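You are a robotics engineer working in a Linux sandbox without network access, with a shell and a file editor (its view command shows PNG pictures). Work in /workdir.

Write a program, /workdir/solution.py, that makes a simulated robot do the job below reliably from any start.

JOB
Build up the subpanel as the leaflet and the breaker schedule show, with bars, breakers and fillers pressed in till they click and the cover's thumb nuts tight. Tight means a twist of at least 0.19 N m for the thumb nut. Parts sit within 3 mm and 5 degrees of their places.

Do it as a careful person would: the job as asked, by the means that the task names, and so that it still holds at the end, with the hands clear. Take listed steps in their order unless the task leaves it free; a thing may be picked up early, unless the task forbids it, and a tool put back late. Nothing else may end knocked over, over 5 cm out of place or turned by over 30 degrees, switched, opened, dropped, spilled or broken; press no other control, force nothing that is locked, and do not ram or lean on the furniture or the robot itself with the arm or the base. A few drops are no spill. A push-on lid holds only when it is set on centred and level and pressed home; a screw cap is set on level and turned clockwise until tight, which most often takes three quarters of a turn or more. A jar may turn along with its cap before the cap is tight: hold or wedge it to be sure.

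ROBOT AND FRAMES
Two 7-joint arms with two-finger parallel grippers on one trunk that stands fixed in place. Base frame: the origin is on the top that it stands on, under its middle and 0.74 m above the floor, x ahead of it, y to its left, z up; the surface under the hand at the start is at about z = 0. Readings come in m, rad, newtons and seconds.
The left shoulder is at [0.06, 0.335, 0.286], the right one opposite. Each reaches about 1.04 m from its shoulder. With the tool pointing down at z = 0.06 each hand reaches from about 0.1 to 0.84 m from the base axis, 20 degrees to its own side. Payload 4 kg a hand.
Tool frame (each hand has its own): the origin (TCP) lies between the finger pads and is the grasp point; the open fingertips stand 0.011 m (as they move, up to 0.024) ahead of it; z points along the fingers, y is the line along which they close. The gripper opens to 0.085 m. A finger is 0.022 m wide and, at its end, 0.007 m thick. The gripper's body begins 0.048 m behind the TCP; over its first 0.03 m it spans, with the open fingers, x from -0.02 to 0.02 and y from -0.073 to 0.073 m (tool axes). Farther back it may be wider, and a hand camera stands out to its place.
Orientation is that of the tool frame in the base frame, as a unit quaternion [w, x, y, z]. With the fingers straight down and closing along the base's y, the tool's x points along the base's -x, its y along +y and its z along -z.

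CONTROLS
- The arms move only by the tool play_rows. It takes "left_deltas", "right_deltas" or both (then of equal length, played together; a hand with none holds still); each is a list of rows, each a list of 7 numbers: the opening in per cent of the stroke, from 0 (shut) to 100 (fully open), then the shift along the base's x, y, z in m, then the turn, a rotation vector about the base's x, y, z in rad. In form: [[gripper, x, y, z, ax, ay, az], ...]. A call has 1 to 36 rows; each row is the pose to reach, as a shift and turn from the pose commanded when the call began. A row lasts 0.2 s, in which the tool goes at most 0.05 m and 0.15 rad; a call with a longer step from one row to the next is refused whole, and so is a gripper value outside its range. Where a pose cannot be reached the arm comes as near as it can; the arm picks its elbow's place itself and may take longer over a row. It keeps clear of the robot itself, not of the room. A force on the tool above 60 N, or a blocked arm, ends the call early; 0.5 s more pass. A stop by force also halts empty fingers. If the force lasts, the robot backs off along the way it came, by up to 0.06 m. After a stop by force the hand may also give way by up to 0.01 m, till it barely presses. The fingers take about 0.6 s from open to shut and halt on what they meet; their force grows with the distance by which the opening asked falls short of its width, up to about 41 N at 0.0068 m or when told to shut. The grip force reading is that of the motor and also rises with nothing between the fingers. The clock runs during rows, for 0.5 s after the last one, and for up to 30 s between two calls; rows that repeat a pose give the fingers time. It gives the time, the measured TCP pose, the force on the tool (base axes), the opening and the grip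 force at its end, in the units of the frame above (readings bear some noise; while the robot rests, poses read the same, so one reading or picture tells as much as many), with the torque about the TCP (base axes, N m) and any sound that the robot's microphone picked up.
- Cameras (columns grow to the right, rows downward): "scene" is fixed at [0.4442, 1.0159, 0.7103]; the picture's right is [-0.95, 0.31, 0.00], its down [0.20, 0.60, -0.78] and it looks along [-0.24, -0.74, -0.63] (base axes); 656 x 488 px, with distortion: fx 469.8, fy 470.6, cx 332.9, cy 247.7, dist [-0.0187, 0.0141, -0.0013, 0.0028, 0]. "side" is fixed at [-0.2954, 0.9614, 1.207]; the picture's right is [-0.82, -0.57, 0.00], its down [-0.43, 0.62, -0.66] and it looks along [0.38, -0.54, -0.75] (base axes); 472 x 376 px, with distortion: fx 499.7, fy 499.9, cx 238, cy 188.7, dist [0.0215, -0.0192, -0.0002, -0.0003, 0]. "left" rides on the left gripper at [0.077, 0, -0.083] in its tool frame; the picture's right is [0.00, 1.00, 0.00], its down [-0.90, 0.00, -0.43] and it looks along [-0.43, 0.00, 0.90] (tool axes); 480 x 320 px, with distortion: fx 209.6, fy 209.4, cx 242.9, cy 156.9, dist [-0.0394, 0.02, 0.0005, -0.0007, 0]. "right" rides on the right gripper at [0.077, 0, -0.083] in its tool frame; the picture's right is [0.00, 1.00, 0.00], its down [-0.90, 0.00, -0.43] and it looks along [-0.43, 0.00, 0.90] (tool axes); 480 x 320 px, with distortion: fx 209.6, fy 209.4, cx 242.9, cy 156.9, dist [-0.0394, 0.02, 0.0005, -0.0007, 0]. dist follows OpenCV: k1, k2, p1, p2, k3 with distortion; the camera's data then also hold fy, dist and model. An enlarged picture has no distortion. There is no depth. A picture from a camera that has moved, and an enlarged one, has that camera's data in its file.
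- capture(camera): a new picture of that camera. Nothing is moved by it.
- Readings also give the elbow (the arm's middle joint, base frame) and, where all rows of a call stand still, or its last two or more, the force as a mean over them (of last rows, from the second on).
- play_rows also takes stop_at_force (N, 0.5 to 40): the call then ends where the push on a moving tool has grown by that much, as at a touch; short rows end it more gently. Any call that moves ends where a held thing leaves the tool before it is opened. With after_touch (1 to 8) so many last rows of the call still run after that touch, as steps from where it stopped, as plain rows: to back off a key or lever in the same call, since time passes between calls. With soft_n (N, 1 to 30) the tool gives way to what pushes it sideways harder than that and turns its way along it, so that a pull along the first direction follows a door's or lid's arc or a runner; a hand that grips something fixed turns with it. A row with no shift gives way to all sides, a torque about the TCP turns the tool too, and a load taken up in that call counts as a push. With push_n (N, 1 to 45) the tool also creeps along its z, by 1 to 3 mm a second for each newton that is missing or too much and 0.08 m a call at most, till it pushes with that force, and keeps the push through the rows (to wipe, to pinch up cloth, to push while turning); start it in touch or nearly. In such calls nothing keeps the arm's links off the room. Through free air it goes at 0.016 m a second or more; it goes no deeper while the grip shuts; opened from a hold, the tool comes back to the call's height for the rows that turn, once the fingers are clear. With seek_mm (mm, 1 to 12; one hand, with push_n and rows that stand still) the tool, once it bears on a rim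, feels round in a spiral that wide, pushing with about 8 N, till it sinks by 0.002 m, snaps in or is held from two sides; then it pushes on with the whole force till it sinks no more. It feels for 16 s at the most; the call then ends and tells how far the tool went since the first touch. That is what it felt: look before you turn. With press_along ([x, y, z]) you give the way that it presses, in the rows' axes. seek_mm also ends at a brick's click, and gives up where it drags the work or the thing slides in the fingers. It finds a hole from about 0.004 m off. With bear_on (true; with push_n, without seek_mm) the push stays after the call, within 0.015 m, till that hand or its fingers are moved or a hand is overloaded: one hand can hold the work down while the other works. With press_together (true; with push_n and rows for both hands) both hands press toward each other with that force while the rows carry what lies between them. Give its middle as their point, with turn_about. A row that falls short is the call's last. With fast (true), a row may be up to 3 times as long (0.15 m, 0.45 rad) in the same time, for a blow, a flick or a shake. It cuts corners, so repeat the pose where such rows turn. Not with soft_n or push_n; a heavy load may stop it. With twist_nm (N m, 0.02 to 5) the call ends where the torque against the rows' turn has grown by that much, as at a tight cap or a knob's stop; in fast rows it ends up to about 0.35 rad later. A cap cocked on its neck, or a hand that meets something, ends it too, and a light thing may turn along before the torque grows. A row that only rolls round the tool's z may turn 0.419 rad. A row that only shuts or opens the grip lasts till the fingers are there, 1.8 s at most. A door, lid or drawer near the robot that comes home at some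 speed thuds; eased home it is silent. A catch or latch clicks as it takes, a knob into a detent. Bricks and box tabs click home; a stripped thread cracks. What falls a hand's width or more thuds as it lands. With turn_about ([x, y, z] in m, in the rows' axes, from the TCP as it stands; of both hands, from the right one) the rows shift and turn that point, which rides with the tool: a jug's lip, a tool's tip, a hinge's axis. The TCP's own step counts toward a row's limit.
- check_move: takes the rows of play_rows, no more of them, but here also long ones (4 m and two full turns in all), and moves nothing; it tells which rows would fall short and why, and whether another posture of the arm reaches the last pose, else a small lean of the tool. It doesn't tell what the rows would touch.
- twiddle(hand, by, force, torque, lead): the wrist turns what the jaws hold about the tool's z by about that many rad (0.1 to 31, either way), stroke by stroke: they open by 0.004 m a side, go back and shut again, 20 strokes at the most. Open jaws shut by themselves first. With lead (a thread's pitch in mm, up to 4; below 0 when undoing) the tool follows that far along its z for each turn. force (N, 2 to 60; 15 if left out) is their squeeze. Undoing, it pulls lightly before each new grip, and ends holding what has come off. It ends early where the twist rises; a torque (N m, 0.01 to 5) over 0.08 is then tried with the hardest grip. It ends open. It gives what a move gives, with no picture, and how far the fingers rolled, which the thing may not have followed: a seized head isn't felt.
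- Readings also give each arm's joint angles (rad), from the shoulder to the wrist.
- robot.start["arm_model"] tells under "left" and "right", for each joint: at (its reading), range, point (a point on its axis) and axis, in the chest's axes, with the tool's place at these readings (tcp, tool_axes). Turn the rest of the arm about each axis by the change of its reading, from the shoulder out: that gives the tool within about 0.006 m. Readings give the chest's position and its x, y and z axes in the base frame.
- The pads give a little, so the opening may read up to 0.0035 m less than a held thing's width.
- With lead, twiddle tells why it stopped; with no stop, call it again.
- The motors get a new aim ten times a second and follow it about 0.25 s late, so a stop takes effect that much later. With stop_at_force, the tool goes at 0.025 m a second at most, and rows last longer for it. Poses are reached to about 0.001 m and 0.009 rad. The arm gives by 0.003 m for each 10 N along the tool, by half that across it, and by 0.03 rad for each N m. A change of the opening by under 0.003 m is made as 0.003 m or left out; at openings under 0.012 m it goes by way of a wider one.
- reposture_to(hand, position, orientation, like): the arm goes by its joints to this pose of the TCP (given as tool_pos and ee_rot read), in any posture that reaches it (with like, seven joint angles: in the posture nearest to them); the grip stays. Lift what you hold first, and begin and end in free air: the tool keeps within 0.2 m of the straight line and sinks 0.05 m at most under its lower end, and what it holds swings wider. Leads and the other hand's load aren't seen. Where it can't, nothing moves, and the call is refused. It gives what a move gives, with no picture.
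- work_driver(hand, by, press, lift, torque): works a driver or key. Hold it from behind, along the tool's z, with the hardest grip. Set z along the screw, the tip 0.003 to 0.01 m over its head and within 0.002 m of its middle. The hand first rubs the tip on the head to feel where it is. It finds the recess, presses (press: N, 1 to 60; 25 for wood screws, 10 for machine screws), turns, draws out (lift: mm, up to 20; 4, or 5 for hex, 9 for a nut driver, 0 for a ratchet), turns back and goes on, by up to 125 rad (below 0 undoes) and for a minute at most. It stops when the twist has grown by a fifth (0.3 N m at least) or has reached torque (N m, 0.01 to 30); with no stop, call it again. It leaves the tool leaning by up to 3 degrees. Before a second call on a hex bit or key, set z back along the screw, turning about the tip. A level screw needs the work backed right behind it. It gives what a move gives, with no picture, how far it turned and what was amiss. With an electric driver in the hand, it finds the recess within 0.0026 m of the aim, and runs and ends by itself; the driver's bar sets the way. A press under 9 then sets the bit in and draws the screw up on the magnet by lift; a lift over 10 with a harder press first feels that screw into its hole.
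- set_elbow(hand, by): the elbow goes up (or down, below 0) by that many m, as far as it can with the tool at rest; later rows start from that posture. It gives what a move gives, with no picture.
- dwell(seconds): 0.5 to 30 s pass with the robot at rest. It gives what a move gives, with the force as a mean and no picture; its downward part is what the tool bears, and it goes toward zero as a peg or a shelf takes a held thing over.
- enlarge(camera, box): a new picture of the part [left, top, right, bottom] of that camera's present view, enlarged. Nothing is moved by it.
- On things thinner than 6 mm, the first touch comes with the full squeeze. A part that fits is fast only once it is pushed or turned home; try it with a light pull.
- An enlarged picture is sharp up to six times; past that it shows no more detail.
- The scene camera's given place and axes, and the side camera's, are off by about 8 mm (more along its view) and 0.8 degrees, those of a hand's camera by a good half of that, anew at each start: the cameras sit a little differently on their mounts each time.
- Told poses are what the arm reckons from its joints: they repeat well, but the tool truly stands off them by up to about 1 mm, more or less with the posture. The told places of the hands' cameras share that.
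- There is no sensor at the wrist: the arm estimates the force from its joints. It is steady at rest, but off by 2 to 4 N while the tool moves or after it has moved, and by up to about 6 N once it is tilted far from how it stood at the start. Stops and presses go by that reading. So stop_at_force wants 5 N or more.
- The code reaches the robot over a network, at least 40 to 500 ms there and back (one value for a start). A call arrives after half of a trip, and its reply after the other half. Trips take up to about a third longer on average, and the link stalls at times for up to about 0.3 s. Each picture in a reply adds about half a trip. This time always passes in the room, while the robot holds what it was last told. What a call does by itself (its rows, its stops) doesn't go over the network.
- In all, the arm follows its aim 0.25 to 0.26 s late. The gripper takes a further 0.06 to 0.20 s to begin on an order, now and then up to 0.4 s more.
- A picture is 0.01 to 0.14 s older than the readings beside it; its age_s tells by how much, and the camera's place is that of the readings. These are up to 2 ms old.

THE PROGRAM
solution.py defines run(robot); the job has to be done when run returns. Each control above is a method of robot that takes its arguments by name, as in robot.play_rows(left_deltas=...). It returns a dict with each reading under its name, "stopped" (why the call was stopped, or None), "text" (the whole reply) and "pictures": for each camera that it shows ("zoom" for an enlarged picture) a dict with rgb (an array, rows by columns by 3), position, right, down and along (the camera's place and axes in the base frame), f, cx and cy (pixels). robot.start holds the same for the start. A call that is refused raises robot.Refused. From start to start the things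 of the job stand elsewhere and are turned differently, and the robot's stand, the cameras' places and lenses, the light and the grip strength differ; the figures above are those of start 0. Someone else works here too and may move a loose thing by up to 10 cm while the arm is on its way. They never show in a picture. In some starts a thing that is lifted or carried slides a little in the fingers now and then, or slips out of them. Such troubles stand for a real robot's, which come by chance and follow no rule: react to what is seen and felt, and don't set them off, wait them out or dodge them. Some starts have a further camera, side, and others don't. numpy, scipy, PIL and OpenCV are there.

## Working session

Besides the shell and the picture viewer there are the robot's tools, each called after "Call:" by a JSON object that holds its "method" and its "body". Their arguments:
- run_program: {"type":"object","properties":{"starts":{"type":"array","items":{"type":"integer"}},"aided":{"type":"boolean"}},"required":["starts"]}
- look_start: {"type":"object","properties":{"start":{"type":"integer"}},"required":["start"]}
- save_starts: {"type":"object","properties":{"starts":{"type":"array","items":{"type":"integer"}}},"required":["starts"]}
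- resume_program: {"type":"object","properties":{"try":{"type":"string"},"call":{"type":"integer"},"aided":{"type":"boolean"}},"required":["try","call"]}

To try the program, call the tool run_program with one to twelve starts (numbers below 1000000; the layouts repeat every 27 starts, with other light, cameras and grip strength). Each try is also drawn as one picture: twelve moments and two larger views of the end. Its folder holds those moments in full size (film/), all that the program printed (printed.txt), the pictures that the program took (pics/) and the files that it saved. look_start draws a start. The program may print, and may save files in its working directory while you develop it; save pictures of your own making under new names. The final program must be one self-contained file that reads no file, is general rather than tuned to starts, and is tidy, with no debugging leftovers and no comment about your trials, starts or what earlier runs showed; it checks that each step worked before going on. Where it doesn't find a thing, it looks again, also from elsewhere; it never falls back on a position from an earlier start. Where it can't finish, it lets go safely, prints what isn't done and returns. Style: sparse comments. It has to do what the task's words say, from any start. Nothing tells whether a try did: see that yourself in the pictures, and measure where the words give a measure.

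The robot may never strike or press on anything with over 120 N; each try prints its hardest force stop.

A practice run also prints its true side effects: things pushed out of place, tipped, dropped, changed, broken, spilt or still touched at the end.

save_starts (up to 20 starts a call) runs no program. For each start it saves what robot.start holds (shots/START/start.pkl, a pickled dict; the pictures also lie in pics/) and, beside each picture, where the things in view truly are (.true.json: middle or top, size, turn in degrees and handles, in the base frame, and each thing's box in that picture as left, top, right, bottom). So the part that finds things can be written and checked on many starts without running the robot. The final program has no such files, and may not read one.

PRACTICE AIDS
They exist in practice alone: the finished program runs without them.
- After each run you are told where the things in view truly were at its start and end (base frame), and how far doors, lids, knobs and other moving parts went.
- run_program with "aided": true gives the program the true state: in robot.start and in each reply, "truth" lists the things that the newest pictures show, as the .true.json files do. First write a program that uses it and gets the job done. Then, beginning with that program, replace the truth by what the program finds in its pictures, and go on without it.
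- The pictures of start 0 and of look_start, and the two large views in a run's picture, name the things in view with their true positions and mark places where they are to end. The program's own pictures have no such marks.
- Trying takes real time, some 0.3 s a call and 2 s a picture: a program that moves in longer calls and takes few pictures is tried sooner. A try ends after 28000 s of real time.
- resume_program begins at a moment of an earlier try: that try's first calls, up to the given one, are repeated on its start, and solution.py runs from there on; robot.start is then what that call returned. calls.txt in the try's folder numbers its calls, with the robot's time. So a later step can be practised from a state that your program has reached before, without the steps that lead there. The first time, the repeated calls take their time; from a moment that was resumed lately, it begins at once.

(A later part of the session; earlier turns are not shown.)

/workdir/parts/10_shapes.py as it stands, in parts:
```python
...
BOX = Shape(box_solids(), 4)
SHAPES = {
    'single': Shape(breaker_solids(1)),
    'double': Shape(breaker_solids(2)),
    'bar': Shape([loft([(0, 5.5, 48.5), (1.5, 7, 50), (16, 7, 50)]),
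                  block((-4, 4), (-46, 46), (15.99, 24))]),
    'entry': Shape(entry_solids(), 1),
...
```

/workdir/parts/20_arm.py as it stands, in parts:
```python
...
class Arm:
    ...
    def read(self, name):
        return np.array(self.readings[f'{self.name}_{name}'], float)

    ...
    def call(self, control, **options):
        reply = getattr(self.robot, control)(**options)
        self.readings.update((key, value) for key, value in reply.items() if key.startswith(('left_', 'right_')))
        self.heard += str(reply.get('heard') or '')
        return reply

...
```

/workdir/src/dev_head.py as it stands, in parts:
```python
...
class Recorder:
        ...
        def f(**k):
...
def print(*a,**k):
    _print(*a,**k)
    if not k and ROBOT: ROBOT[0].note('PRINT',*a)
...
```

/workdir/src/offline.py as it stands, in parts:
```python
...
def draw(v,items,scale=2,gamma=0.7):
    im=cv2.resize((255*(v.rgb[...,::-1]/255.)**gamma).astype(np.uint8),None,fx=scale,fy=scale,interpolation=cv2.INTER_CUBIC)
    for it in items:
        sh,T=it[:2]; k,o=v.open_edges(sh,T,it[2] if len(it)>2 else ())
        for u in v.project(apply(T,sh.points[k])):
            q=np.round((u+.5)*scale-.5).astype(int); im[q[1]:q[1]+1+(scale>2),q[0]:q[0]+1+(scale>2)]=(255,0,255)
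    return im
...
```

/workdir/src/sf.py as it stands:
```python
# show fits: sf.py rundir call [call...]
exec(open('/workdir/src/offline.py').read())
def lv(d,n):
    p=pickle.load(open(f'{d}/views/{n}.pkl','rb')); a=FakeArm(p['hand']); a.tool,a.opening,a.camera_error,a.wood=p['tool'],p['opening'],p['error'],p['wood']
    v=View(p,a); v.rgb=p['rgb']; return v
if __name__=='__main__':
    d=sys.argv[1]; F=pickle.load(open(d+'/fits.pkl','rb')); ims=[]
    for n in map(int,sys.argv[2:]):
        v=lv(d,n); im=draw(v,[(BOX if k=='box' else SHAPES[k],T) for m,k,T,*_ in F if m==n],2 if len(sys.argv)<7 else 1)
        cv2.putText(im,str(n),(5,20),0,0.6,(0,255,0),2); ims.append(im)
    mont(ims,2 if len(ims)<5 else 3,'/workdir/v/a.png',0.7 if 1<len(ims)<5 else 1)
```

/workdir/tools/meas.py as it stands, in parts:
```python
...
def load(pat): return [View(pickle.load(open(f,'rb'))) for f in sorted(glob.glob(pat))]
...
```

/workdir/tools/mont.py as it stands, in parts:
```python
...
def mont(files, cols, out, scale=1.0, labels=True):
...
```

Call:
{"method": "run_program", "body": {"starts": [14,15,16,17,18,19,20,21], "aided": true}}

```text
start 14: the program ran to its end; ended at 1881 s after 753 calls; force stops 0; side effects: none; picture: runs/020_start14/film.png
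truly, at the start (base frame, m): cable entry middle [0.402, 0.528, 0.017], turned -32.0 degrees; cable entry middle [0.261, 0.536, 0.017], turned -6.0 degrees; subpanel cover middle [0.384, 0.374, 0.016], turned -179.0 degrees; double breaker middle [0.519, -0.172, 0.025], turned 116.0 degrees; single breaker middle [0.119, 0.102, 0.012], turned 124.0 degrees; single breaker middle [0.509, -0.004, 0.012], turned -164.0 degrees; single breaker middle [0.296, -0.101, 0.012], turned 64.0 degrees; single breaker middle [0.246, -0.287, 0.012], turned 162.0 degrees; double breaker middle [0.35, -0.351, 0.025], turned -120.0 degrees; single breaker middle [0.379, -0.247, 0.012], turned -33.0 degrees; single breaker middle [0.475, 0.169, 0.012], turned 149.0 degrees; neutral bar middle [0.185, 0.452, 0.007], turned 28.0 degrees; ground bar middle [0.128, -0.179, 0.007], turned -159.0 degrees; filler plate middle [0.394, -0.064, 0.012], turned -154.0 degrees; thumb nut middle [0.197, -0.064, 0.008], turned -93.0 degrees; filler plate middle [0.484, -0.326, 0.012], turned -70.0 degrees
truly, at the end (base frame, m): cable entry middle [0.409, 0.188, 0.02], turned 94.0 degrees; cable entry middle [0.424, 0.07, 0.044], turned -90.0 degrees; subpanel cover middle [0.319, 0.119, 0.077], turned 90.0 degrees; double breaker middle [0.359, 0.171, 0.051], turned -90.0 degrees; single breaker middle [0.359, 0.133, 0.051], turned -90.0 degrees; single breaker middle [0.359, 0.107, 0.051], turned 90.0 degrees; single breaker middle [0.359, 0.082, 0.051], turned -90.0 degrees; single breaker middle [0.281, 0.056, 0.051], turned 90.0 degrees; double breaker middle [0.281, 0.12, 0.051], turned -90.0 degrees; single breaker middle [0.281, 0.082, 0.051], turned -90.0 degrees; single breaker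 middle [0.281, 0.158, 0.051], turned -90.0 degrees; neutral bar middle [0.32, 0.218, 0.015], turned -90.0 degrees; ground bar middle [0.32, 0.022, 0.015], turned -90.0 degrees; filler plate middle [0.358, 0.056, 0.07], turned 90.0 degrees; thumb nut middle [0.32, 0.241, 0.071], turned -162.0 degrees; filler plate middle [0.28, 0.183, 0.07], turned 90.0 degrees
Trouble with the 20 A breaker: the 20 A breaker slipped out of the fingers
Trouble with the 10 A breaker: the 10 A breaker slipped out of the fingers
Trouble with the 10 A breaker: a pose is out of the left arm's reach
Trouble with the 10 A breaker: a pose is out of the left arm's reach
Trouble with the 10 A breaker: something is in the way of the 10 A breaker
Trouble with the 30 A breaker: the 30 A breaker is not seen where it was
Trouble with the 20 A breaker: the 20 A breaker slipped out of the fingers
The subpanel is built up.

start 15: the program crashed; ended at 973 s after 538 calls; force stops 0; side effects: none; picture: runs/020_start15/film.png
truly, at the start (base frame, m): cable entry middle [0.232, 0.058, 0.017], turned -142.0 degrees; cable entry middle [0.077, 0.047, 0.017], turned -3.0 degrees; subpanel cover middle [0.43, 0.02, 0.016], turned 93.0 degrees; double breaker middle [0.489, -0.363, 0.025], turned 94.0 degrees; single breaker middle [0.123, -0.431, 0.012], turned -9.0 degrees; single breaker middle [0.527, -0.637, 0.012], turned 22.0 degrees; single breaker middle [0.299, -0.599, 0.012], turned 64.0 degrees; single breaker middle [0.098, -0.573, 0.012], turned -32.0 degrees; double breaker middle [0.406, -0.576, 0.025], turned -175.0 degrees; single breaker middle [0.467, -0.478, 0.012], turned 49.0 degrees; single breaker middle [0.303, -0.475, 0.012], turned -21.0 degrees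; neutral bar middle [0.131, -0.043, 0.007], turned -61.0 degrees; ground bar middle [0.147, -0.179, 0.007], turned 156.0 degrees; filler plate middle [0.125, -0.75, 0.012], turned 66.0 degrees; thumb nut middle [0.13, -0.274, 0.008], turned 56.0 degrees; filler plate middle [0.394, -0.669, 0.012], turned 144.0 degrees
truly, at the end (base frame, m): cable entry middle [0.424, -0.23, 0.044], turned -90.0 degrees; cable entry middle [0.424, -0.33, 0.044], turned 90.0 degrees; subpanel cover middle [0.43, 0.02, 0.016], turned 93.0 degrees; double breaker middle [0.359, -0.229, 0.051], turned -90.0 degrees; single breaker middle [0.281, -0.318, 0.051], turned 90.0 degrees; single breaker middle [0.505, -0.579, 0.012], turned -122.0 degrees; single breaker middle [0.359, -0.318, 0.051], turned -90.0 degrees; single breaker middle [0.281, -0.242, 0.051], turned 90.0 degrees; double breaker middle [0.281, -0.28, 0.051], turned 90.0 degrees; single breaker middle [0.359, -0.267, 0.051], turned -90.0 degrees; single breaker middle [0.359, -0.293, 0.051], turned 90.0 degrees; neutral bar middle [0.32, -0.182, 0.015], turned -90.0 degrees; ground bar middle [0.32, -0.378, 0.015], turned -90.0 degrees; filler plate middle [0.125, -0.75, 0.012], turned 66.0 degrees; thumb nut middle [0.13, -0.274, 0.008], turned 56.0 degrees; filler plate middle [0.394, -0.669, 0.012], turned 144.0 degrees
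Trouble with the cable entry: the cable entry slipped out of the fingers
Trouble with the 10 A breaker: the 10 A breaker slipped out of the fingers
Trouble with the 20 A breaker: the 20 A breaker slipped out of the fingers
Traceback (most recent call last):
  File "solution.py", line 1837, in run
    try: _run(robot)
         ~~~~^^^^^^^
  File "solution.py", line 1709, in run
    while open_steps and builder.install(*open_steps[0]):
                         ~~~~~~~~~~~~~~~^^^^^^^^^^^^^^^^
  File "solution.py", line 1835, in step
    k=ALL.index((name,place)); save_state(c,k); robot.note('STEP',k,name); return install(name,place)
                                                                                  ~~~~~~~^^^^^^^^^^^^
  File "solution.py", line 1696, in install
    return self.bring(name, seat)
           ~~~~~~~~~~^^^^^^^^^^^^
  File "solution.py", line 1669, in bring
    self.pick(move.arm, part, move.grasp)
    ~~~~~~~~~^^^^^^^^^^^^^^^^^^^^^^^^^^^^
  File "solution.py", line 1457, in pick
    self.sight(arm, part)
    ~~~~~~~~~~^^^^^^^^^^^
  File "solution.py", line 1781, in wrapped
    try: r=f(s,*a,**k)
           ~^^^^^^^^^^
  File "solution.py", line 1433, in sight
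    self.table.phantoms += [part] * (part.score < SURE)
                           ~~~~~~~^~~~~~~~~~~~~~~~~~~~~
TypeError: can't multiply sequence by non-int of type 'numpy.bool'

start 16: the program crashed; ended at 565 s after 264 calls; force stops 0; side effects: none; picture: runs/020_start16/film.png
truly, at the start (base frame, m): cable entry middle [0.185, -0.189, 0.017], turned -108.0 degrees; cable entry middle [0.153, -0.354, 0.017], turned -25.0 degrees; subpanel cover middle [0.403, -0.305, 0.016], turned 84.0 degrees; double breaker middle [0.539, -0.916, 0.025], turned -43.0 degrees; single breaker middle [0.498, -0.784, 0.012], turned -86.0 degrees; single breaker middle [0.041, -0.913, 0.012], turned -151.0 degrees; single breaker middle [0.022, -0.799, 0.012], turned 79.0 degrees; single breaker middle [0.219, -0.844, 0.012], turned 119.0 degrees; double breaker middle [0.421, -1.011, 0.025], turned 74.0 degrees; single breaker middle [0.337, -0.792, 0.012], turned -58.0 degrees; single breaker middle [0.213, -0.765, 0.012], turned -74.0 degrees; neutral bar middle [0.11, -0.466, 0.007], turned -81.0 degrees; ground bar middle [0.114, -0.582, 0.007], turned -174.0 degrees; filler plate middle [0.293, -0.911, 0.012], turned 34.0 degrees; thumb nut middle [0.241, -1.024, 0.008], turned 40.0 degrees; filler plate middle [0.449, -0.918, 0.012], turned 168.0 degrees
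truly, at the end (base frame, m): cable entry middle [0.424, -0.63, 0.044], turned 90.0 degrees; cable entry middle [0.424, -0.53, 0.044], turned 90.0 degrees; subpanel cover middle [0.403, -0.305, 0.016], turned 84.0 degrees; double breaker middle [0.116, -0.648, 0.036], turned 1.0 degrees; single breaker middle [0.498, -0.784, 0.012], turned -86.0 degrees; single breaker middle [0.041, -0.913, 0.012], turned -151.0 degrees; single breaker middle [0.022, -0.799, 0.012], turned 79.0 degrees; single breaker middle [0.219, -0.844, 0.012], turned 119.0 degrees; double breaker middle [0.421, -1.011, 0.025], turned 74.0 degrees; single breaker middle [0.337, -0.792, 0.012], turned -58.0 degrees; single breaker middle [0.213, -0.765, 0.012], turned -74.0 degrees; neutral bar middle [0.32, -0.482, 0.015], turned 90.0 degrees; ground bar middle [0.32, -0.678, 0.015], turned -90.0 degrees; filler plate middle [0.293, -0.911, 0.012], turned 34.0 degrees; thumb nut middle [0.241, -1.024, 0.008], turned 40.0 degrees; filler plate middle [0.449, -0.918, 0.012], turned 168.0 degrees
Traceback (most recent call last):
  File "solution.py", line 1837, in run
    try: _run(robot)
         ~~~~^^^^^^^
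  File "solution.py", line 1709, in run
    while open_steps and builder.install(*open_steps[0]):
                         ~~~~~~~~~~~~~~~^^^^^^^^^^^^^^^^
  File "solution.py", line 1835, in step
    k=ALL.index((name,place)); save_state(c,k); robot.note('STEP',k,name); return install(name,place)
                                                                                  ~~~~~~~^^^^^^^^^^^^
  File "solution.py", line 1696, in install
    return self.bring(name, seat)
           ~~~~~~~~~~^^^^^^^^^^^^
  File "solution.py", line 1669, in bring
    self.pick(move.arm, part, move.grasp)
    ~~~~~~~~~^^^^^^^^^^^^^^^^^^^^^^^^^^^^
  File "solution.py", line 1457, in pick
    self.sight(arm, part)
    ~~~~~~~~~~^^^^^^^^^^^
  File "solution.py", line 1781, in wrapped
    try: r=f(s,*a,**k)
           ~^^^^^^^^^^
  File "solution.py", line 1433, in sight
    self.table.phantoms += [part] * (part.score < SURE)
                           ~~~~~~~^~~~~~~~~~~~~~~~~~~~~
TypeError: can't multiply sequence by non-int of type 'numpy.bool'

start 17: the program ran to its end; ended at 1649 s after 637 calls; force stops 0; side effects: none; picture: runs/020_start17/film.png
truly, at the start (base frame, m): cable entry middle [0.32, 0.462, 0.017], turned 149.0 degrees; cable entry middle [0.146, 0.398, 0.017], turned 103.0 degrees; subpanel cover middle [0.384, 0.294, 0.016], turned -180.0 degrees; double breaker middle [0.19, -0.04, 0.036], turned 0.0 degrees; single breaker middle [0.408, -0.16, 0.012], turned -83.0 degrees; single breaker middle [0.276, -0.202, 0.012], turned 86.0 degrees; single breaker middle [0.292, -0.37, 0.012], turned -148.0 degrees; single breaker middle [0.411, -0.283, 0.012], turned -162.0 degrees; double breaker middle [0.523, -0.327, 0.025], turned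 125.0 degrees; single breaker middle [0.535, -0.446, 0.012], turned -12.0 degrees; single breaker middle [0.473, -0.061, 0.012], turned 72.0 degrees; neutral bar middle [0.175, 0.297, 0.007], turned 144.0 degrees; ground bar middle [0.16, -0.197, 0.007], turned -112.0 degrees; filler plate middle [0.177, -0.391, 0.012], turned 0.0 degrees; thumb nut middle [0.057, -0.162, 0.008], turned -32.0 degrees; filler plate middle [0.224, -0.47, 0.012], turned -51.0 degrees
truly, at the end (base frame, m): cable entry middle [0.423, -0.03, 0.044], turned -90.0 degrees; cable entry middle [0.424, 0.07, 0.044], turned -90.0 degrees; subpanel cover middle [0.319, 0.02, 0.077], turned 90.0 degrees; double breaker middle [0.359, 0.071, 0.051], turned -90.0 degrees; single breaker middle [0.359, 0.033, 0.051], turned -90.0 degrees; single breaker middle [0.281, 0.058, 0.051], turned 90.0 degrees; single breaker middle [0.359, -0.018, 0.051], turned -90.0 degrees; single breaker middle [0.281, -0.044, 0.051], turned -90.0 degrees; double breaker middle [0.281, 0.02, 0.051], turned -90.0 degrees; single breaker middle [0.281, -0.018, 0.051], turned -90.0 degrees; single breaker middle [0.359, 0.007, 0.051], turned -90.0 degrees; neutral bar middle [0.32, 0.118, 0.015], turned -90.0 degrees; ground bar middle [0.32, -0.078, 0.015], turned -90.0 degrees; filler plate middle [0.358, -0.044, 0.07], turned 90.0 degrees; thumb nut middle [0.32, 0.141, 0.071], turned -116.0 degrees; filler plate middle [0.28, 0.083, 0.07], turned 90.0 degrees
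The subpanel is built up.

start 18: the program ran to its end; ended at 361 s after 158 calls; force stops 0; side effects: none; picture: runs/020_start18/film.png
truly, at the start (base frame, m): cable entry middle [0.122, -0.068, 0.017], turned 9.0 degrees; cable entry middle [0.173, -0.36, 0.017], turned 24.0 degrees; subpanel cover middle [0.368, -0.267, 0.016], turned 176.0 degrees; double breaker middle [0.494, -0.801, 0.036], turned -106.0 degrees; single breaker middle [0.116, -0.843, 0.012], turned 120.0 degrees; single breaker middle [0.172, -0.451, 0.012], turned 167.0 degrees; single breaker middle [0.348, -0.766, 0.012], turned -138.0 degrees; single breaker middle [0.126, -0.67, 0.012], turned -133.0 degrees; double breaker middle [0.445, -0.894, 0.025], turned -101.0 degrees; single breaker middle [0.391, -1.006, 0.012], turned 154.0 degrees; single breaker middle [0.475, -0.682, 0.012], turned -60.0 degrees; neutral bar middle [0.287, -0.088, 0.007], turned -17.0 degrees; ground bar middle [0.503, -0.553, 0.007], turned 25.0 degrees; filler plate middle [0.21, -0.963, 0.012], turned -122.0 degrees; thumb nut middle [0.577, -0.931, 0.008], turned -121.0 degrees; filler plate middle [0.254, -0.872, 0.012], turned -82.0 degrees
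truly, at the end (base frame, m): cable entry middle [0.424, -0.48, 0.044], turned -90.0 degrees; cable entry middle [0.173, -0.36, 0.017], turned 24.0 degrees; subpanel cover middle [0.368, -0.267, 0.016], turned 176.0 degrees; double breaker middle [0.494, -0.801, 0.036], turned -106.0 degrees; single breaker middle [0.116, -0.843, 0.012], turned 120.0 degrees; single breaker middle [0.172, -0.451, 0.012], turned 167.0 degrees; single breaker middle [0.348, -0.766, 0.012], turned -138.0 degrees; single breaker middle [0.126, -0.67, 0.012], turned -133.0 degrees; double breaker middle [0.445, -0.894, 0.025], turned -101.0 degrees; single breaker middle [0.391, -1.006, 0.012], turned 154.0 degrees; single breaker middle [0.475, -0.682, 0.012], turned -60.0 degrees; neutral bar middle [0.287, -0.088, 0.007], turned -17.0 degrees; ground bar middle [0.503, -0.553, 0.007], turned 25.0 degrees; filler plate middle [0.21, -0.963, 0.012], turned -122.0 degrees; thumb nut middle [0.577, -0.931, 0.008], turned -121.0 degrees; filler plate middle [0.254, -0.872, 0.012], turned -82.0 degrees
Trouble with the cable entry: there is no way to take the cable entry
Trouble with the cable entry: there is no way to take the cable entry
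Trouble with the cable entry: there is no way to take the cable entry
Trouble with the cable entry: there is no way to take the cable entry
Trouble with the cable entry: there is no way to take the cable entry
Not done: cable entry, neutral bar, ground bar, 60 A breaker, 15 A breaker, 20 A breaker, 10 A breaker, 20 A breaker, 30 A breaker, 15 A breaker, 20 A breaker, cover, filler, filler, thumb nut, thumb nut

start 19: the program crashed; ended at 584 s after 273 calls; force stops 0; side effects: none; picture: runs/020_start19/film.png
truly, at the start (base frame, m): cable entry middle [0.246, -0.08, 0.017], turned -106.0 degrees; cable entry middle [0.058, -0.507, 0.017], turned 152.0 degrees; subpanel cover middle [0.345, -0.262, 0.016], turned -179.0 degrees; double breaker middle [0.402, -0.76, 0.025], turned -89.0 degrees; single breaker middle [0.44, -0.642, 0.012], turned -16.0 degrees; single breaker middle [-0.014, -0.686, 0.012], turned -101.0 degrees; single breaker middle [0.092, -0.888, 0.012], turned -156.0 degrees; single breaker middle [0.206, -0.74, 0.012], turned 137.0 degrees; double breaker middle [0.482, -0.903, 0.025], turned 139.0 degrees; single breaker middle [0.206, -1.038, 0.012], turned 96.0 degrees; single breaker middle [0.439, -0.444, 0.012], turned -165.0 degrees; neutral bar middle [0.101, -0.156, 0.007], turned -122.0 degrees; ground bar middle [0.393, -0.641, 0.007], turned 7.0 degrees; filler plate middle [0.11, -0.756, 0.012], turned -67.0 degrees; thumb nut middle [0.094, -0.561, 0.008], turned -65.0 degrees; filler plate middle [0.21, -0.89, 0.012], turned 29.0 degrees
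truly, at the end (base frame, m): cable entry middle [0.374, -0.58, 0.044], turned 90.0 degrees; cable entry middle [0.374, -0.48, 0.044], turned -90.0 degrees; subpanel cover middle [0.345, -0.262, 0.016], turned -179.0 degrees; double breaker middle [0.402, -0.76, 0.025], turned -89.0 degrees; single breaker middle [0.1, -0.648, 0.012], turned 60.0 degrees; single breaker middle [-0.014, -0.686, 0.012], turned -101.0 degrees; single breaker middle [0.092, -0.888, 0.012], turned -156.0 degrees; single breaker middle [0.206, -0.74, 0.012], turned 137.0 degrees; double breaker middle [0.482, -0.903, 0.025], turned 139.0 degrees; single breaker middle [0.206, -1.038, 0.012], turned 96.0 degrees; single breaker middle [0.439, -0.444, 0.012], turned -165.0 degrees; neutral bar middle [0.27, -0.432, 0.015], turned -90.0 degrees; ground bar middle [0.392, -0.641, 0.007], turned -2.0 degrees; filler plate middle [0.11, -0.756, 0.012], turned -67.0 degrees; thumb nut middle [0.094, -0.561, 0.008], turned -65.0 degrees; filler plate middle [0.21, -0.89, 0.012], turned 29.0 degrees
Trouble with the ground bar: no ground bar is seen
Traceback (most recent call last):
  File "solution.py", line 1837, in run
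    try: _run(robot)
         ~~~~^^^^^^^
  File "solution.py", line 1709, in run
    while open_steps and builder.install(*open_steps[0]):
                         ~~~~~~~~~~~~~~~^^^^^^^^^^^^^^^^
  File "solution.py", line 1835, in step
    k=ALL.index((name,place)); save_state(c,k); robot.note('STEP',k,name); return install(name,place)
                                                                                  ~~~~~~~^^^^^^^^^^^^
  File "solution.py", line 1696, in install
    return self.bring(name, seat)
           ~~~~~~~~~~^^^^^^^^^^^^
  File "solution.py", line 1669, in bring
    self.pick(move.arm, part, move.grasp)
    ~~~~~~~~~^^^^^^^^^^^^^^^^^^^^^^^^^^^^
  File "solution.py", line 1457, in pick
    self.sight(arm, part)
    ~~~~~~~~~~^^^^^^^^^^^
  File "solution.py", line 1781, in wrapped
    try: r=f(s,*a,**k)
           ~^^^^^^^^^^
  File "solution.py", line 1433, in sight
    self.table.phantoms += [part] * (part.score < SURE)
                           ~~~~~~~^~~~~~~~~~~~~~~~~~~~~
TypeError: can't multiply sequence by non-int of type 'numpy.bool'

start 20: the program crashed; ended at 931 s after 487 calls; force stops 0; side effects: none; picture: runs/020_start20/film.png
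truly, at the start (base frame, m): cable entry middle [0.145, -0.234, 0.017], turned -166.0 degrees; cable entry middle [0.203, 0.038, 0.017], turned 54.0 degrees; subpanel cover middle [0.395, -0.005, 0.016], turned -177.0 degrees; double breaker middle [0.278, -0.487, 0.025], turned 178.0 degrees; single breaker middle [0.085, -0.705, 0.012], turned -140.0 degrees; single breaker middle [0.065, -0.493, 0.012], turned -165.0 degrees; single breaker middle [0.491, -0.354, 0.012], turned -168.0 degrees; single breaker middle [0.309, -0.666, 0.012], turned -153.0 degrees; double breaker middle [0.42, -0.591, 0.025], turned 162.0 degrees; single breaker middle [0.435, -0.683, 0.036], turned -78.0 degrees; single breaker middle [0.481, -0.465, 0.012], turned 132.0 degrees; neutral bar middle [0.179, -0.08, 0.007], turned 58.0 degrees; ground bar middle [0.253, -0.582, 0.007], turned -94.0 degrees; filler plate middle [0.527, -0.692, 0.012], turned 137.0 degrees; thumb nut middle [0.202, -0.725, 0.008], turned -154.0 degrees; filler plate middle [0.565, -0.579, 0.012], turned -92.0 degrees
truly, at the end (base frame, m): cable entry middle [0.424, -0.23, 0.044], turned 90.0 degrees; cable entry middle [0.423, -0.33, 0.044], turned -90.0 degrees; subpanel cover middle [0.395, -0.005, 0.016], turned -177.0 degrees; double breaker middle [0.359, -0.229, 0.051], turned -90.0 degrees; single breaker middle [0.461, -0.548, 0.036], turned 60.0 degrees; single breaker middle [0.281, -0.242, 0.051], turned -90.0 degrees; single breaker middle [0.359, -0.318, 0.051], turned -90.0 degrees; single breaker middle [0.309, -0.666, 0.012], turned -153.0 degrees; double breaker middle [0.281, -0.28, 0.051], turned 90.0 degrees; single breaker middle [0.359, -0.267, 0.051], turned 90.0 degrees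; single breaker middle [0.359, -0.293, 0.051], turned -90.0 degrees; neutral bar middle [0.32, -0.182, 0.015], turned -90.0 degrees; ground bar middle [0.32, -0.378, 0.015], turned -90.0 degrees; filler plate middle [0.527, -0.692, 0.012], turned 137.0 degrees; thumb nut middle [0.202, -0.725, 0.008], turned -154.0 degrees; filler plate middle [0.565, -0.579, 0.012], turned -92.0 degrees
Trouble with the 60 A breaker: the 60 A breaker is not seen where it was
Trouble with the 60 A breaker: the 60 A breaker is not seen where it was
Trouble with the 10 A breaker: the 10 A breaker slipped out of the fingers
Trouble with the 20 A breaker: the 20 A breaker is not seen where it was
Trouble with the 20 A breaker: the 20 A breaker is not seen where it was
Traceback (most recent call last):
  File "solution.py", line 1837, in run
    try: _run(robot)
         ~~~~^^^^^^^
  File "solution.py", line 1709, in run
    while open_steps and builder.install(*open_steps[0]):
                         ~~~~~~~~~~~~~~~^^^^^^^^^^^^^^^^
  File "solution.py", line 1835, in step
    k=ALL.index((name,place)); save_state(c,k); robot.note('STEP',k,name); return install(name,place)
                                                                                  ~~~~~~~^^^^^^^^^^^^
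  File "solution.py", line 1696, in install
    return self.bring(name, seat)
           ~~~~~~~~~~^^^^^^^^^^^^
  File "solution.py", line 1669, in bring
    self.pick(move.arm, part, move.grasp)
    ~~~~~~~~~^^^^^^^^^^^^^^^^^^^^^^^^^^^^
  File "solution.py", line 1457, in pick
    self.sight(arm, part)
    ~~~~~~~~~~^^^^^^^^^^^
  File "solution.py", line 1781, in wrapped
    try: r=f(s,*a,**k)
           ~^^^^^^^^^^
  File "solution.py", line 1433, in sight
    self.table.phantoms += [part] * (part.score < SURE)
                           ~~~~~~~^~~~~~~~~~~~~~~~~~~~~
TypeError: can't multiply sequence by non-int of type 'numpy.bool'

start 21: the program crashed; ended at 1388 s after 722 calls; force stops 0; side effects: none; picture: runs/020_start21/film.png
truly, at the start (base frame, m): cable entry middle [0.16, -0.094, 0.017], turned -87.0 degrees; cable entry middle [0.144, -0.547, 0.017], turned -136.0 degrees; subpanel cover middle [0.353, -0.26, 0.016], turned -180.0 degrees; double breaker middle [0.262, -0.86, 0.025], turned -103.0 degrees; single breaker middle [0.437, -0.583, 0.012], turned -12.0 degrees; single breaker middle [0.48, -0.857, 0.012], turned 105.0 degrees; single breaker middle [0.039, -0.718, 0.012], turned -172.0 degrees; single breaker middle [0.231, -0.731, 0.012], turned -98.0 degrees; double breaker middle [0.29, -1.004, 0.025], turned -97.0 degrees; single breaker middle [0.436, -0.969, 0.012], turned -169.0 degrees; single breaker middle [0.415, -0.443, 0.012], turned -35.0 degrees; neutral bar middle [0.114, -0.182, 0.007], turned -24.0 degrees; ground bar middle [-0.007, -0.939, 0.007], turned 91.0 degrees; filler plate middle [0.104, -1.007, 0.012], turned 40.0 degrees; thumb nut middle [0.08, -0.848, 0.008], turned -115.0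 degrees; filler plate middle [0.359, -0.714, 0.012], turned -155.0 degrees
truly, at the end (base frame, m): cable entry middle [0.373, -0.58, 0.044], turned 90.0 degrees; cable entry middle [0.374, -0.48, 0.044], turned 90.0 degrees; subpanel cover middle [0.271, -0.53, 0.077], turned 90.0 degrees; double breaker middle [0.309, -0.479, 0.051], turned -90.0 degrees; single breaker middle [0.309, -0.517, 0.051], turned -90.0 degrees; single breaker middle [0.231, -0.594, 0.051], turned 90.0 degrees; single breaker middle [0.309, -0.568, 0.051], turned -90.0 degrees; single breaker middle [0.231, -0.492, 0.051], turned -90.0 degrees; double breaker middle [0.231, -0.53, 0.051], turned -90.0 degrees; single breaker middle [0.231, -0.568, 0.051], turned 90.0 degrees; single breaker middle [0.309, -0.543, 0.051], turned -90.0 degrees; neutral bar middle [0.27, -0.432, 0.015], turned -90.0 degrees; ground bar middle [0.27, -0.628, 0.015], turned -90.0 degrees; filler plate middle [0.104, -1.007, 0.012], turned 40.0 degrees; thumb nut middle [0.08, -0.848, 0.008], turned -115.0 degrees; filler plate middle [0.263, -0.743, 0.012], turned -179.0 degrees
Trouble with the ground bar: the fingers missed the ground bar
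Trouble with the 30 A breaker: the 30 A breaker is not seen where it was
Trouble with the 30 A breaker: the 30 A breaker is not seen where it was
Trouble with the filler: the filler does not go into its seat
Traceback (most recent call last):
  File "solution.py", line 1837, in run
    try: _run(robot)
         ~~~~^^^^^^^
  File "solution.py", line 1709, in run
    while open_steps and builder.install(*open_steps[0]):
                         ~~~~~~~~~~~~~~~^^^^^^^^^^^^^^^^
  File "solution.py", line 1835, in step
    k=ALL.index((name,place)); save_state(c,k); robot.note('STEP',k,name); return install(name,place)
                                                                                  ~~~~~~~^^^^^^^^^^^^
  File "solution.py", line 1696, in install
    return self.bring(name, seat)
           ~~~~~~~~~~^^^^^^^^^^^^
  File "solution.py", line 1669, in bring
    self.pick(move.arm, part, move.grasp)
    ~~~~~~~~~^^^^^^^^^^^^^^^^^^^^^^^^^^^^
  File "solution.py", line 1457, in pick
    self.sight(arm, part)
    ~~~~~~~~~~^^^^^^^^^^^
  File "solution.py", line 1781, in wrapped
    try: r=f(s,*a,**k)
           ~^^^^^^^^^^
  File "solution.py", line 1433, in sight
    self.table.phantoms += [part] * (part.score < SURE)
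                           ~~~~~~~^~~~~~~~~~~~~~~~~~~~~
TypeError: can't multiply sequence by non-int of type 'numpy.bool'
```

```bash
cd /workdir; sed -n '/STEP 0/,/STEP 1 /p' runs/020_start14/trace.txt | tail -16 | cut -c1-170; python3 - <<'E'
import pickle
L=pickle.load(open('/workdir/runs/020_start14/log.pkl','rb')); last=None
for nm,k,r in L:
    if isinstance(r,dict) and r.get('truth'):
        tr=r['truth']; tr=tr['things'] if isinstance(tr,dict) else tr
        e=[(t['centre'],t['tilt'],t['yaw']) for t in tr if 'entry' in t['name'] and 0.15<t['centre'][1]<0.2]
        if e and e!=last: print(r['n'],e); last=e
E
echo; for d in runs/020_*; do grep -H -B2 "PRINT.*slipped" $d/trace.txt | grep "left the tool" | sed 's/.*start\([0-9]*\).trace.txt./\1 /' | cut -c1-110; done
```

```text
76 0s chec l can_follow<reach<lower 
77 0s enla l close_up<look_at_load<lower 
    load moved [ 0.4  0.3  0.3  0.  -0.  -0. ] support 0.83 true-est [-0.6 -1.5  0.1] z0.117 tilt 1 yaw 90.0
78 0s enla l look_at_box<lower<seat 
    box moved [-0.   0.1  0.1 -0.   0.  -0. ] support 0.81
79 183s play l lower<seat<bring p[423.3 170.2 137.9] F[ 0. -1.  0.] w13.2 
80 186s play l feel<lower<seat p[423.1 169.6  72.8] F[0. 0. 0.] w13.2 
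81 188s play l feel<lower<seat p[423.3 170.   65.6] F[-0. -1. -2.] w13.2 
    lower True gap 0.1
82 190s play l press<seat<bring p[423.8 169.4  64.8] F[-3.  1. 13.] w13.2 
83 192s play l set_grip<let_go<seat p[423.6 169.5  64.9] F[-1. -0. -1.] w18.8 
84 194s play l rise<seat<bring p[423.5 169.5 158.8] F[-0. -0.  0.] w18.8 
85 0s enla l close_up<inspect<seat 
    inspect cable entry [ 0.8 -0.5  0.3 -0.  -0.1 -0.1] support 0.89 | seat true-est [ 0.3 -0.8  0.2] z0.044 tilt 0 yaw 90.0
    STATE 1 at call 85
    STEP 1 cable entry
72 [([0.423, 0.169, 0.117], 0, 90.0)]
73 [([0.423, 0.17, 0.218], 0, 90.0)]
74 [([0.423, 0.17, 0.219], 0, 90.0)]
75 [([0.424, 0.17, 0.117], 1, 90.0)]
76 [([0.424, 0.17, 0.117], 0, 90.0)]
77 [([0.424, 0.17, 0.117], 1, 90.0)]
79 [([0.423, 0.17, 0.117], 0, 90.0)]
80 [([0.423, 0.17, 0.052], 0, 90.0)]
81 [([0.423, 0.17, 0.044], 1, 90.0)]
82 [([0.424, 0.17, 0.044], 0, 90.0)]
259 [([0.409, 0.188, 0.02], 0, 94.0)]

14 294 598s play r travel<reach<set_down p[107.7 187.8 133. ] F[-1.  1.  0.] w0.0 {'stopped': 'stopped in row 
14 366 737s play l rise<pick<bring p[ 268.9 -143.1  153.9] F[-1. -2.  0.] w0.0 {'stopped': 'stopped in row 5 (
14 594 1204s play r travel<reach<set_down p[ 309.  -253.9  123.5] F[ 0.  1. -1.] w17.2 {'stopped': 'stopped in
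15 118 244s play r rise<pick<bring p[248.  -71.8 106.4] F[-1.  3.  1.] w0.0 {'stopped': 'stopped in row 4 (rig
15 347 649s play r travel<reach<set_down p[ 306.  -679.8  126.1] F[-0.  2.  1.] w13.9 {'stopped': 'stopped in 
15 398 748s play r travel<reach<set_down p[ 272.5 -557.7  120.9] F[ 0.  2. -1.] w0.0 {'stopped': 'stopped in r
20 332 652s play r rise<pick<bring p[ 322.7 -533.4  121.6] F[-0. -1. -0.] w0.0 {'stopped': 'stopped in row 4 (
```

```bash
cd /workdir && python3 - <<'E'
import pickle
L=pickle.load(open('/workdir/runs/020_start14/log.pkl','rb'))
print([r['n'] for nm,k,r in L if isinstance(r,dict) and r.get('truth') and r['n']<262 and any('entry' in t['name'] and 0.15<t['centre'][1]<0.2 for t in (r['truth']['things'] if isinstance(r['truth'],dict) else r['truth']))][-12:])
E
sed -n '/^240 /,/^262 /p' runs/020_start14/trace.txt | cut -c1-150; grep -E "STEP|choose" runs/020_start14/trace.txt | head -16 | cut -c1-100
```

```text
[250, 251, 252, 253, 254, 255, 256, 257, 258, 259, 260, 261]
240 485s play r rise<pick<bring p[ 532.9 -169.   167.8] F[-0.  2. -1.] w39.9 
241 488s play r travel<reach<lower p[358.4 131.3 166. ] F[-0. -1. -1.] w39.9 
242 0s chec r can_follow<reach<lower 
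243 0s enla r close_up<look_at_load<lower 
    load moved [ 0.8  0.1  0.8  0.  -0.1 -0. ] support 0.76 true-est [-0.3  0.7  0.9] z0.134 tilt 0 yaw -90.0
244 0s enla r look_at_box<lower<seat 
    box moved [ 0.   0.1  0.1  0.   0.  -0. ] support 0.81
245 490s play r lower<seat<bring p[358.4 130.1 166.8] F[ 0. -1. -1.] w39.9 
246 494s play r feel<lower<seat p[357.9 130.4  89.5] F[ 1.  0. -1.] w39.9 
247 496s play r feel<lower<seat p[359.2 131.1  84.2] F[0. 0. 3.] w39.9 
    lower True gap 1.9
248 498s play r press<press_home<seat p[359.  131.3  82.9] F[-6. -8. 34.] w39.9 {'heard': 'snap'}
249 500s play r set_grip<let_go<seat p[358.9 131.2  82.8] F[0. 1. 0.] w45.9 
250 501s play r rise<seat<bring p[358.9 130.3 163.5] F[-0.  0.  1.] w45.9 
251 0s enla r close_up<inspect<seat 
    inspect 15 A breaker [ 0.3  0.2  0.6 -0.3  0.  -0.1] support 0.90 | seat true-est [0.4 1.5 1.6] z0.051 tilt 0 yaw -90.0
    STATE 6 at call 251
    STEP 6 20 A breaker
    choose ('20 A breaker', array([0.47, 0.17, 0.01]), 'set down', 'left')
252 508s play r travel<park<travel p[ 123.7 -685.2  298.4] F[-1.  1.  1.] w45.9 
253 513s play l travel<reach<pick p[484.4 190.2 125. ] F[-0.  1. -0.] w69.3 
254 0s chec l can_follow<reach<pick 
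255 0s enla l close_up<sight<pick 
    sight 20 A breaker [ 0.8 -0.1  0.2 -0.   0.  -0.2] score 1.68 true-est [-0.6 -0.3 -0.6] z0.012 tilt 90 yaw 149.0
256 514s play l pick<bring<install p[486.  189.7  93.9] F[-0.  2. -1.] w69.3 
257 518s play l feel<pick<bring p[486.5 189.2  24.8] F[-2.  2. -2.] w69.3 
258 520s play l set_grip<close<pick p[486.6 189.   25. ] F[-2.  2. -2.] w60.1 
259 522s play l rise<pick<bring p[485.9 189.2 124.7] F[-0.  2. -2.] w60.1 
260 528s play l travel<reach<set_down p[ 129.1 -142.4  124.5] F[-1. -2. -2.] w60.1 
261 0s chec l can_follow<reach<set_down 
262 0s enla l close_up<look_at_load<set_down 
    STEP 0 cable entry
    choose ('cable entry', array([0.4 , 0.53, 0.02]), 'seat', 'left')
    STEP 1 cable entry
    choose ('cable entry', array([0.26, 0.54, 0.02]), 'seat', 'left')
    STEP 2 neutral bar
    choose ('neutral bar', array([0.18, 0.45, 0.01]), 'pass', 'left')
    STEP 3 ground bar
    choose ('ground bar', array([ 0.13, -0.18,  0.01]), 'pass', 'left')
    STEP 4 60 A breaker
    choose ('60 A breaker', array([ 0.52, -0.17,  0.03]), 'set down', 'right')
    choose ('60 A breaker', array([ 0.48, -0.12,  0.04]), 'seat', 'left')
    STEP 5 15 A breaker
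    choose ('15 A breaker', array([0.12, 0.1 , 0.01]), 'set down', 'right')
    choose ('15 A breaker', array([0.12, 0.12, 0.01]), 'set down', 'right')
    choose ('15 A breaker', array([ 0.53, -0.17,  0.04]), 'seat', 'right')
    STEP 6 20 A breaker
```

```bash
cd /workdir && for s in 14 15 16 19 20 21; do grep -H -B1 "sight.*not seen" runs/020_start$s/trace.txt | grep -v '^--' | sed 's/.*start\([0-9]*\).trace.txt./\1 /' | awk '/enla/{printf "%s call %s",$1,$2;next}{$1="";print}' | sed 's/the .* is not seen where it was//' | cut -c1-150; tail -3 runs/020_start$s/trace.txt | grep enla; done; grep -A22 "STEP 13" runs/020_start21/trace.txt | tail -13 | cut -c1-150;  grep -E "lower (False|True)" runs/020_start21/trace.txt | tail -4; grep -B3 "PRINT.*\(reach\|in the way\)" runs/020_start14/trace.txt | cut -c1-260
```

```text
14 call 507 sight 30 A breaker [0. 0. 0. 0. 0. 0.]  true-est [0.6 1.9 0.2] z0.025 tilt 90 yaw -120.0
537 0s enla r close_up<sight<pick 
264 0s enla r close_up<sight<pick 
273 0s enla r close_up<sight<pick 
20 call 209 sight 60 A breaker [0. 0. 0. 0. 0. 0.]  true-est [-2.5 -0.2 0.5] z0.025 tilt 90 yaw 178.0
20 call 216 sight 60 A breaker [0. 0. 0. 0. 0. 0.]  true-est [-2.5 -0.2 0.5] z0.025 tilt 90 yaw 178.0
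20 call 381 sight 20 A breaker [0. 0. 0. 0. 0. 0.]  true-est [-2.5 -0.2 -0.3] z0.012 tilt 90 yaw -165.0
20 call 388 sight 20 A breaker [0. 0. 0. 0. 0. 0.]  true-est [-2.5 -0.2 -0.3] z0.012 tilt 90 yaw -165.0
485 0s enla r close_up<sight<pick 
21 call 483 sight 30 A breaker [0. 0. 0. 0. 0. 0.]  true-est [ 0.9 0.3 -0. ] z0.025 tilt 90 yaw -97.0
21 call 490 sight 30 A breaker [0. 0. 0. 0. 0. 0.]  true-est [ 0.9 0.3 -0. ] z0.025 tilt 90 yaw -97.0
719 0s enla r close_up<sight<pick 
662 1274s play r travel<reach<set_down p[ 268.4 -743.7  137.5] F[ 2.  1. -1.] w8.1 
663 0s chec r can_follow<reach<set_down 
664 0s enla r close_up<look_at_load<set_down 
    load moved [ 0.5  0.6  0.5  0.  -0.1  0. ] support 0.75 true-est [ 1.1 -0.   1.1] z0.112 tilt 0 yaw 180.0
665 1276s play r set_down<bring<install p[ 268.3 -744.1  107.5] F[0. 1. 0.] w8.1 
666 1279s play r feel<set_down<bring p[ 268.6 -743.2   40.6] F[0. 1. 0.] w8.1 
667 1280s play r feel<set_down<bring p[ 269.3 -743.8   38.5] F[1. 1. 2.] w8.1 
668 1282s play r set_grip<let_go<set_down p[ 269.1 -744.    38.2] F[1. 0. 0.] w13.9 
669 1284s play r rise<set_down<bring p[ 268.8 -743.8  138.7] F[ 0.  1. -1.] w13.9 
    choose ('filler', array([ 0.27, -0.74,  0.01]), 'seat', 'right')
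670 1287s play r travel<reach<pick p[ 267.5 -744.2  131.7] F[2. 1. 0.] w38.9 
671 1289s play r travel<reach<pick p[ 267.8 -743.7  240.9] F[ 0.  0. -1.] w38.9 
672 1292s repo r reposture<travel<reach p[ 268.  -743.7  240.5] F[ 1.  0. -3.] w38.9 
    lower True gap 0.5
    lower False gap 23.8
    lower False gap 12.7
    lower False gap 12.7
375 765s play r travel<park<travel p[ 121.7 -684.9  300.2] F[-1.  1. -0.] w85.1 
376 772s play l travel<reach<pick p[ 242.4 -182.4  120.6] F[ 0. -4. -2.] w85.1 
377 0s chec l can_follow<reach<pick {'left hand would fall short': 'row 2, 3 (row 2: the arm would meet the other arm; short by 0.033 m and 0.0 rad; no clear posture reaches the last pose from here; it does with the tool turned by [-0.244, 0.105, 0.0] rad abou
    PRINT Trouble with the 10 A breaker: a pose is out of the left arm's reach
    choose ('10 A breaker', array([ 0.24, -0.18,  0.01]), 'set down', 'left')
378 778s play l travel<reach<pick p[ 242.6 -183.1  121.1] F[-1. -3. -2.] w85.1 
379 0s chec l can_follow<reach<pick {'left hand would fall short': 'row 2, 3 (row 2: the arm would meet the other arm; short by 0.035 m and 0.0 rad; no clear posture reaches the last pose from here; it does with the tool turned by [-0.244, 0.105, 0.0] rad abou
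    PRINT Trouble with the 10 A breaker: a pose is out of the left arm's reach
--
394 814s play l feel<set_down<bring p[ 257.  -150.6   53. ] F[-1. -5. -1.] w75.9 {'left hand out of reach, approached as far as the arm can': 'row 9 (row 9: the arm would meet the other arm; short by 0.005 m and 0.0 rad)'}
395 815s play l feel<set_down<bring p[ 256.9 -150.7   53.2] F[-1. -4. -1.] w75.9 {'left hand out of reach, approached as far as the arm can': 'row 2 (row 2: the arm would meet the other arm; short by 0.004 m and 0.0 rad)'}
396 816s play l rise<set_down<bring p[ 256.8 -150.9  153.9] F[-1. -3. -3.] w75.9 
    PRINT Trouble with the 10 A breaker: something is in the way of the 10 A breaker
```

```bash
cd /workdir && cat > src/sv.py <<'E'
# sv.py run:call[:kind] ... draws the fit of that call, else the prior of the nearest known part
import sys; args=sys.argv[1:]; sys.argv=sys.argv[:1]
exec(open('/workdir/src/sf.py').read().split("if __name__")[0])
ims=[]
for a in args:
    d,n=a.split(':'); d=glob.glob('/workdir/runs/'+d.replace('s','_start'))[0]; n=int(n); v=lv(d,n)
    F=[f for f in pickle.load(open(d+'/fits.pkl','rb')) if f[0]==n]
    im=draw(v,[(BOX if k=='box' else SHAPES[k],T) for m,k,T,*_ in F],1); im=cv2.resize(im,(480,320),interpolation=cv2.INTER_AREA) if len(args)>4 else im
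    cv2.putText(im,a,(5,20),0,0.6,(0,255,0),2); ims.append(im)
mont(ims,2 if len(ims)<5 else 3,'/workdir/v/a.png',1)
E
python3 src/sv.py 020s14:507 020s20:209 020s20:381 020s21:483 020s15:537 020s16:264 020s19:273 020s20:485 020s21:719; sed -n '/^672 /,$p' runs/020_start21/trace.txt | grep -v chec | cut -c1-150 | head -34
```

```text
672 1292s repo r reposture<travel<reach p[ 268.  -743.7  240.5] F[ 1.  0. -3.] w38.9 
673 1294s play r travel<reach<pick p[ 267.8 -744.5  131.6] F[ 2.  1. -0.] w38.9 
675 0s enla r close_up<sight<pick 
    sight filler [0.7 0.8 0.  0.  0.  0.1] score 1.66 true-est [ 0.3 -0.8  0.6] z0.012 tilt 0 yaw -180.0
676 1295s play r pick<bring<install p[ 269.1 -742.6  102.7] F[0. 1. 1.] w38.9 
677 1299s play r feel<pick<bring p[ 268.6 -742.9   32.4] F[ 2. -1.  1.] w38.9 
678 1301s play r set_grip<close<pick p[ 268.1 -744.    32.7] F[2. 0. 0.] w29.9 
679 1303s play r rise<pick<bring p[ 268.9 -743.8  132.9] F[-0.  0. -1.] w29.9 
680 1310s play r travel<reach<lower p[ 307.8 -592.8  133.2] F[ 2.  0. -1.] w29.9 
681 1312s play r travel<reach<lower p[ 308.3 -592.4  238.9] F[ 2.  0. -1.] w29.9 
682 1318s repo r reposture<travel<reach p[ 308.1 -592.5  240.2] F[ 1.  0. -1.] w29.9 
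683 1319s play r travel<reach<lower p[ 308.2 -593.5  133.6] F[ 0.  2. -0.] w29.9 
685 0s enla r close_up<look_at_load<lower 
    load moved [-12.2   0.    4.8   0.   -2.7  -0. ] support 0.65 true-est [ 0.7 11.2  5.3] z0.113 tilt 1 yaw 90.0
686 0s enla r look_at_box<lower<seat 
    box moved [ 0.4  0.3 -0.1  0.  -0.  -0. ] support 0.56
687 1325s play r lower<seat<bring p[ 309.6 -583.7  139.6] F[-0. -0. -0.] w29.9 
688 1327s play r feel<lower<seat p[ 309.3 -582.9  118.2] F[ 1. -0.  1.] w29.9 {'stopped': "stopped in row 6 (right hand): the force on the tool change
    lower False gap 23.8
689 1329s play r feel<seat<bring p[ 309.  -583.3  148. ] F[ 0.  0. -1.] w29.9 
690 1330s play r travel<reach<lower p[ 308.1 -581.4  139.2] F[1. 1. 2.] w29.9 
692 0s enla r close_up<look_at_load<lower 
    load moved [-0.3  0.1 -0.1  0.  -0.   0. ] support 0.56 true-est [-0.3 11.4  5. ] z0.118 tilt 3 yaw 90.0
693 0s enla r look_at_box<lower<seat 
    box moved [-0.1 -0.1 -0.1  0.  -0.   0. ] support 0.58
694 1336s play r lower<seat<bring p[ 309.  -584.3  139.5] F[ 0.  1. -1.] w29.9 
695 1338s play r feel<lower<seat p[ 308.5 -583.2  118. ] F[0. 0. 1.] w29.9 {'stopped': "stopped in row 6 (right hand): the force on the tool changed b
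696 1344s play r press<lower<seat p[ 307.5 -587.4  107. ] F[0. 0. 1.] w29.9 {'stopped': 'stopped in row 9 (right hand): it sank and bears again, or is
    lower False gap 12.7
697 1346s play r feel<seat<bring p[ 307.9 -587.8  137. ] F[ 0.  1. -2.] w29.9 
698 1346s play r travel<reach<lower p[ 308.2 -581.9  139.2] F[ 2. -0. -1.] w29.9 
700 0s enla r close_up<look_at_load<lower 
    load moved [-0.   0.1  0.1  0.  -0.  -0. ] support 0.53 true-est [ 0.5 10.7  5.2] z0.118 tilt 4 yaw 90.0
701 0s enla r look_at_box<lower<seat 
```

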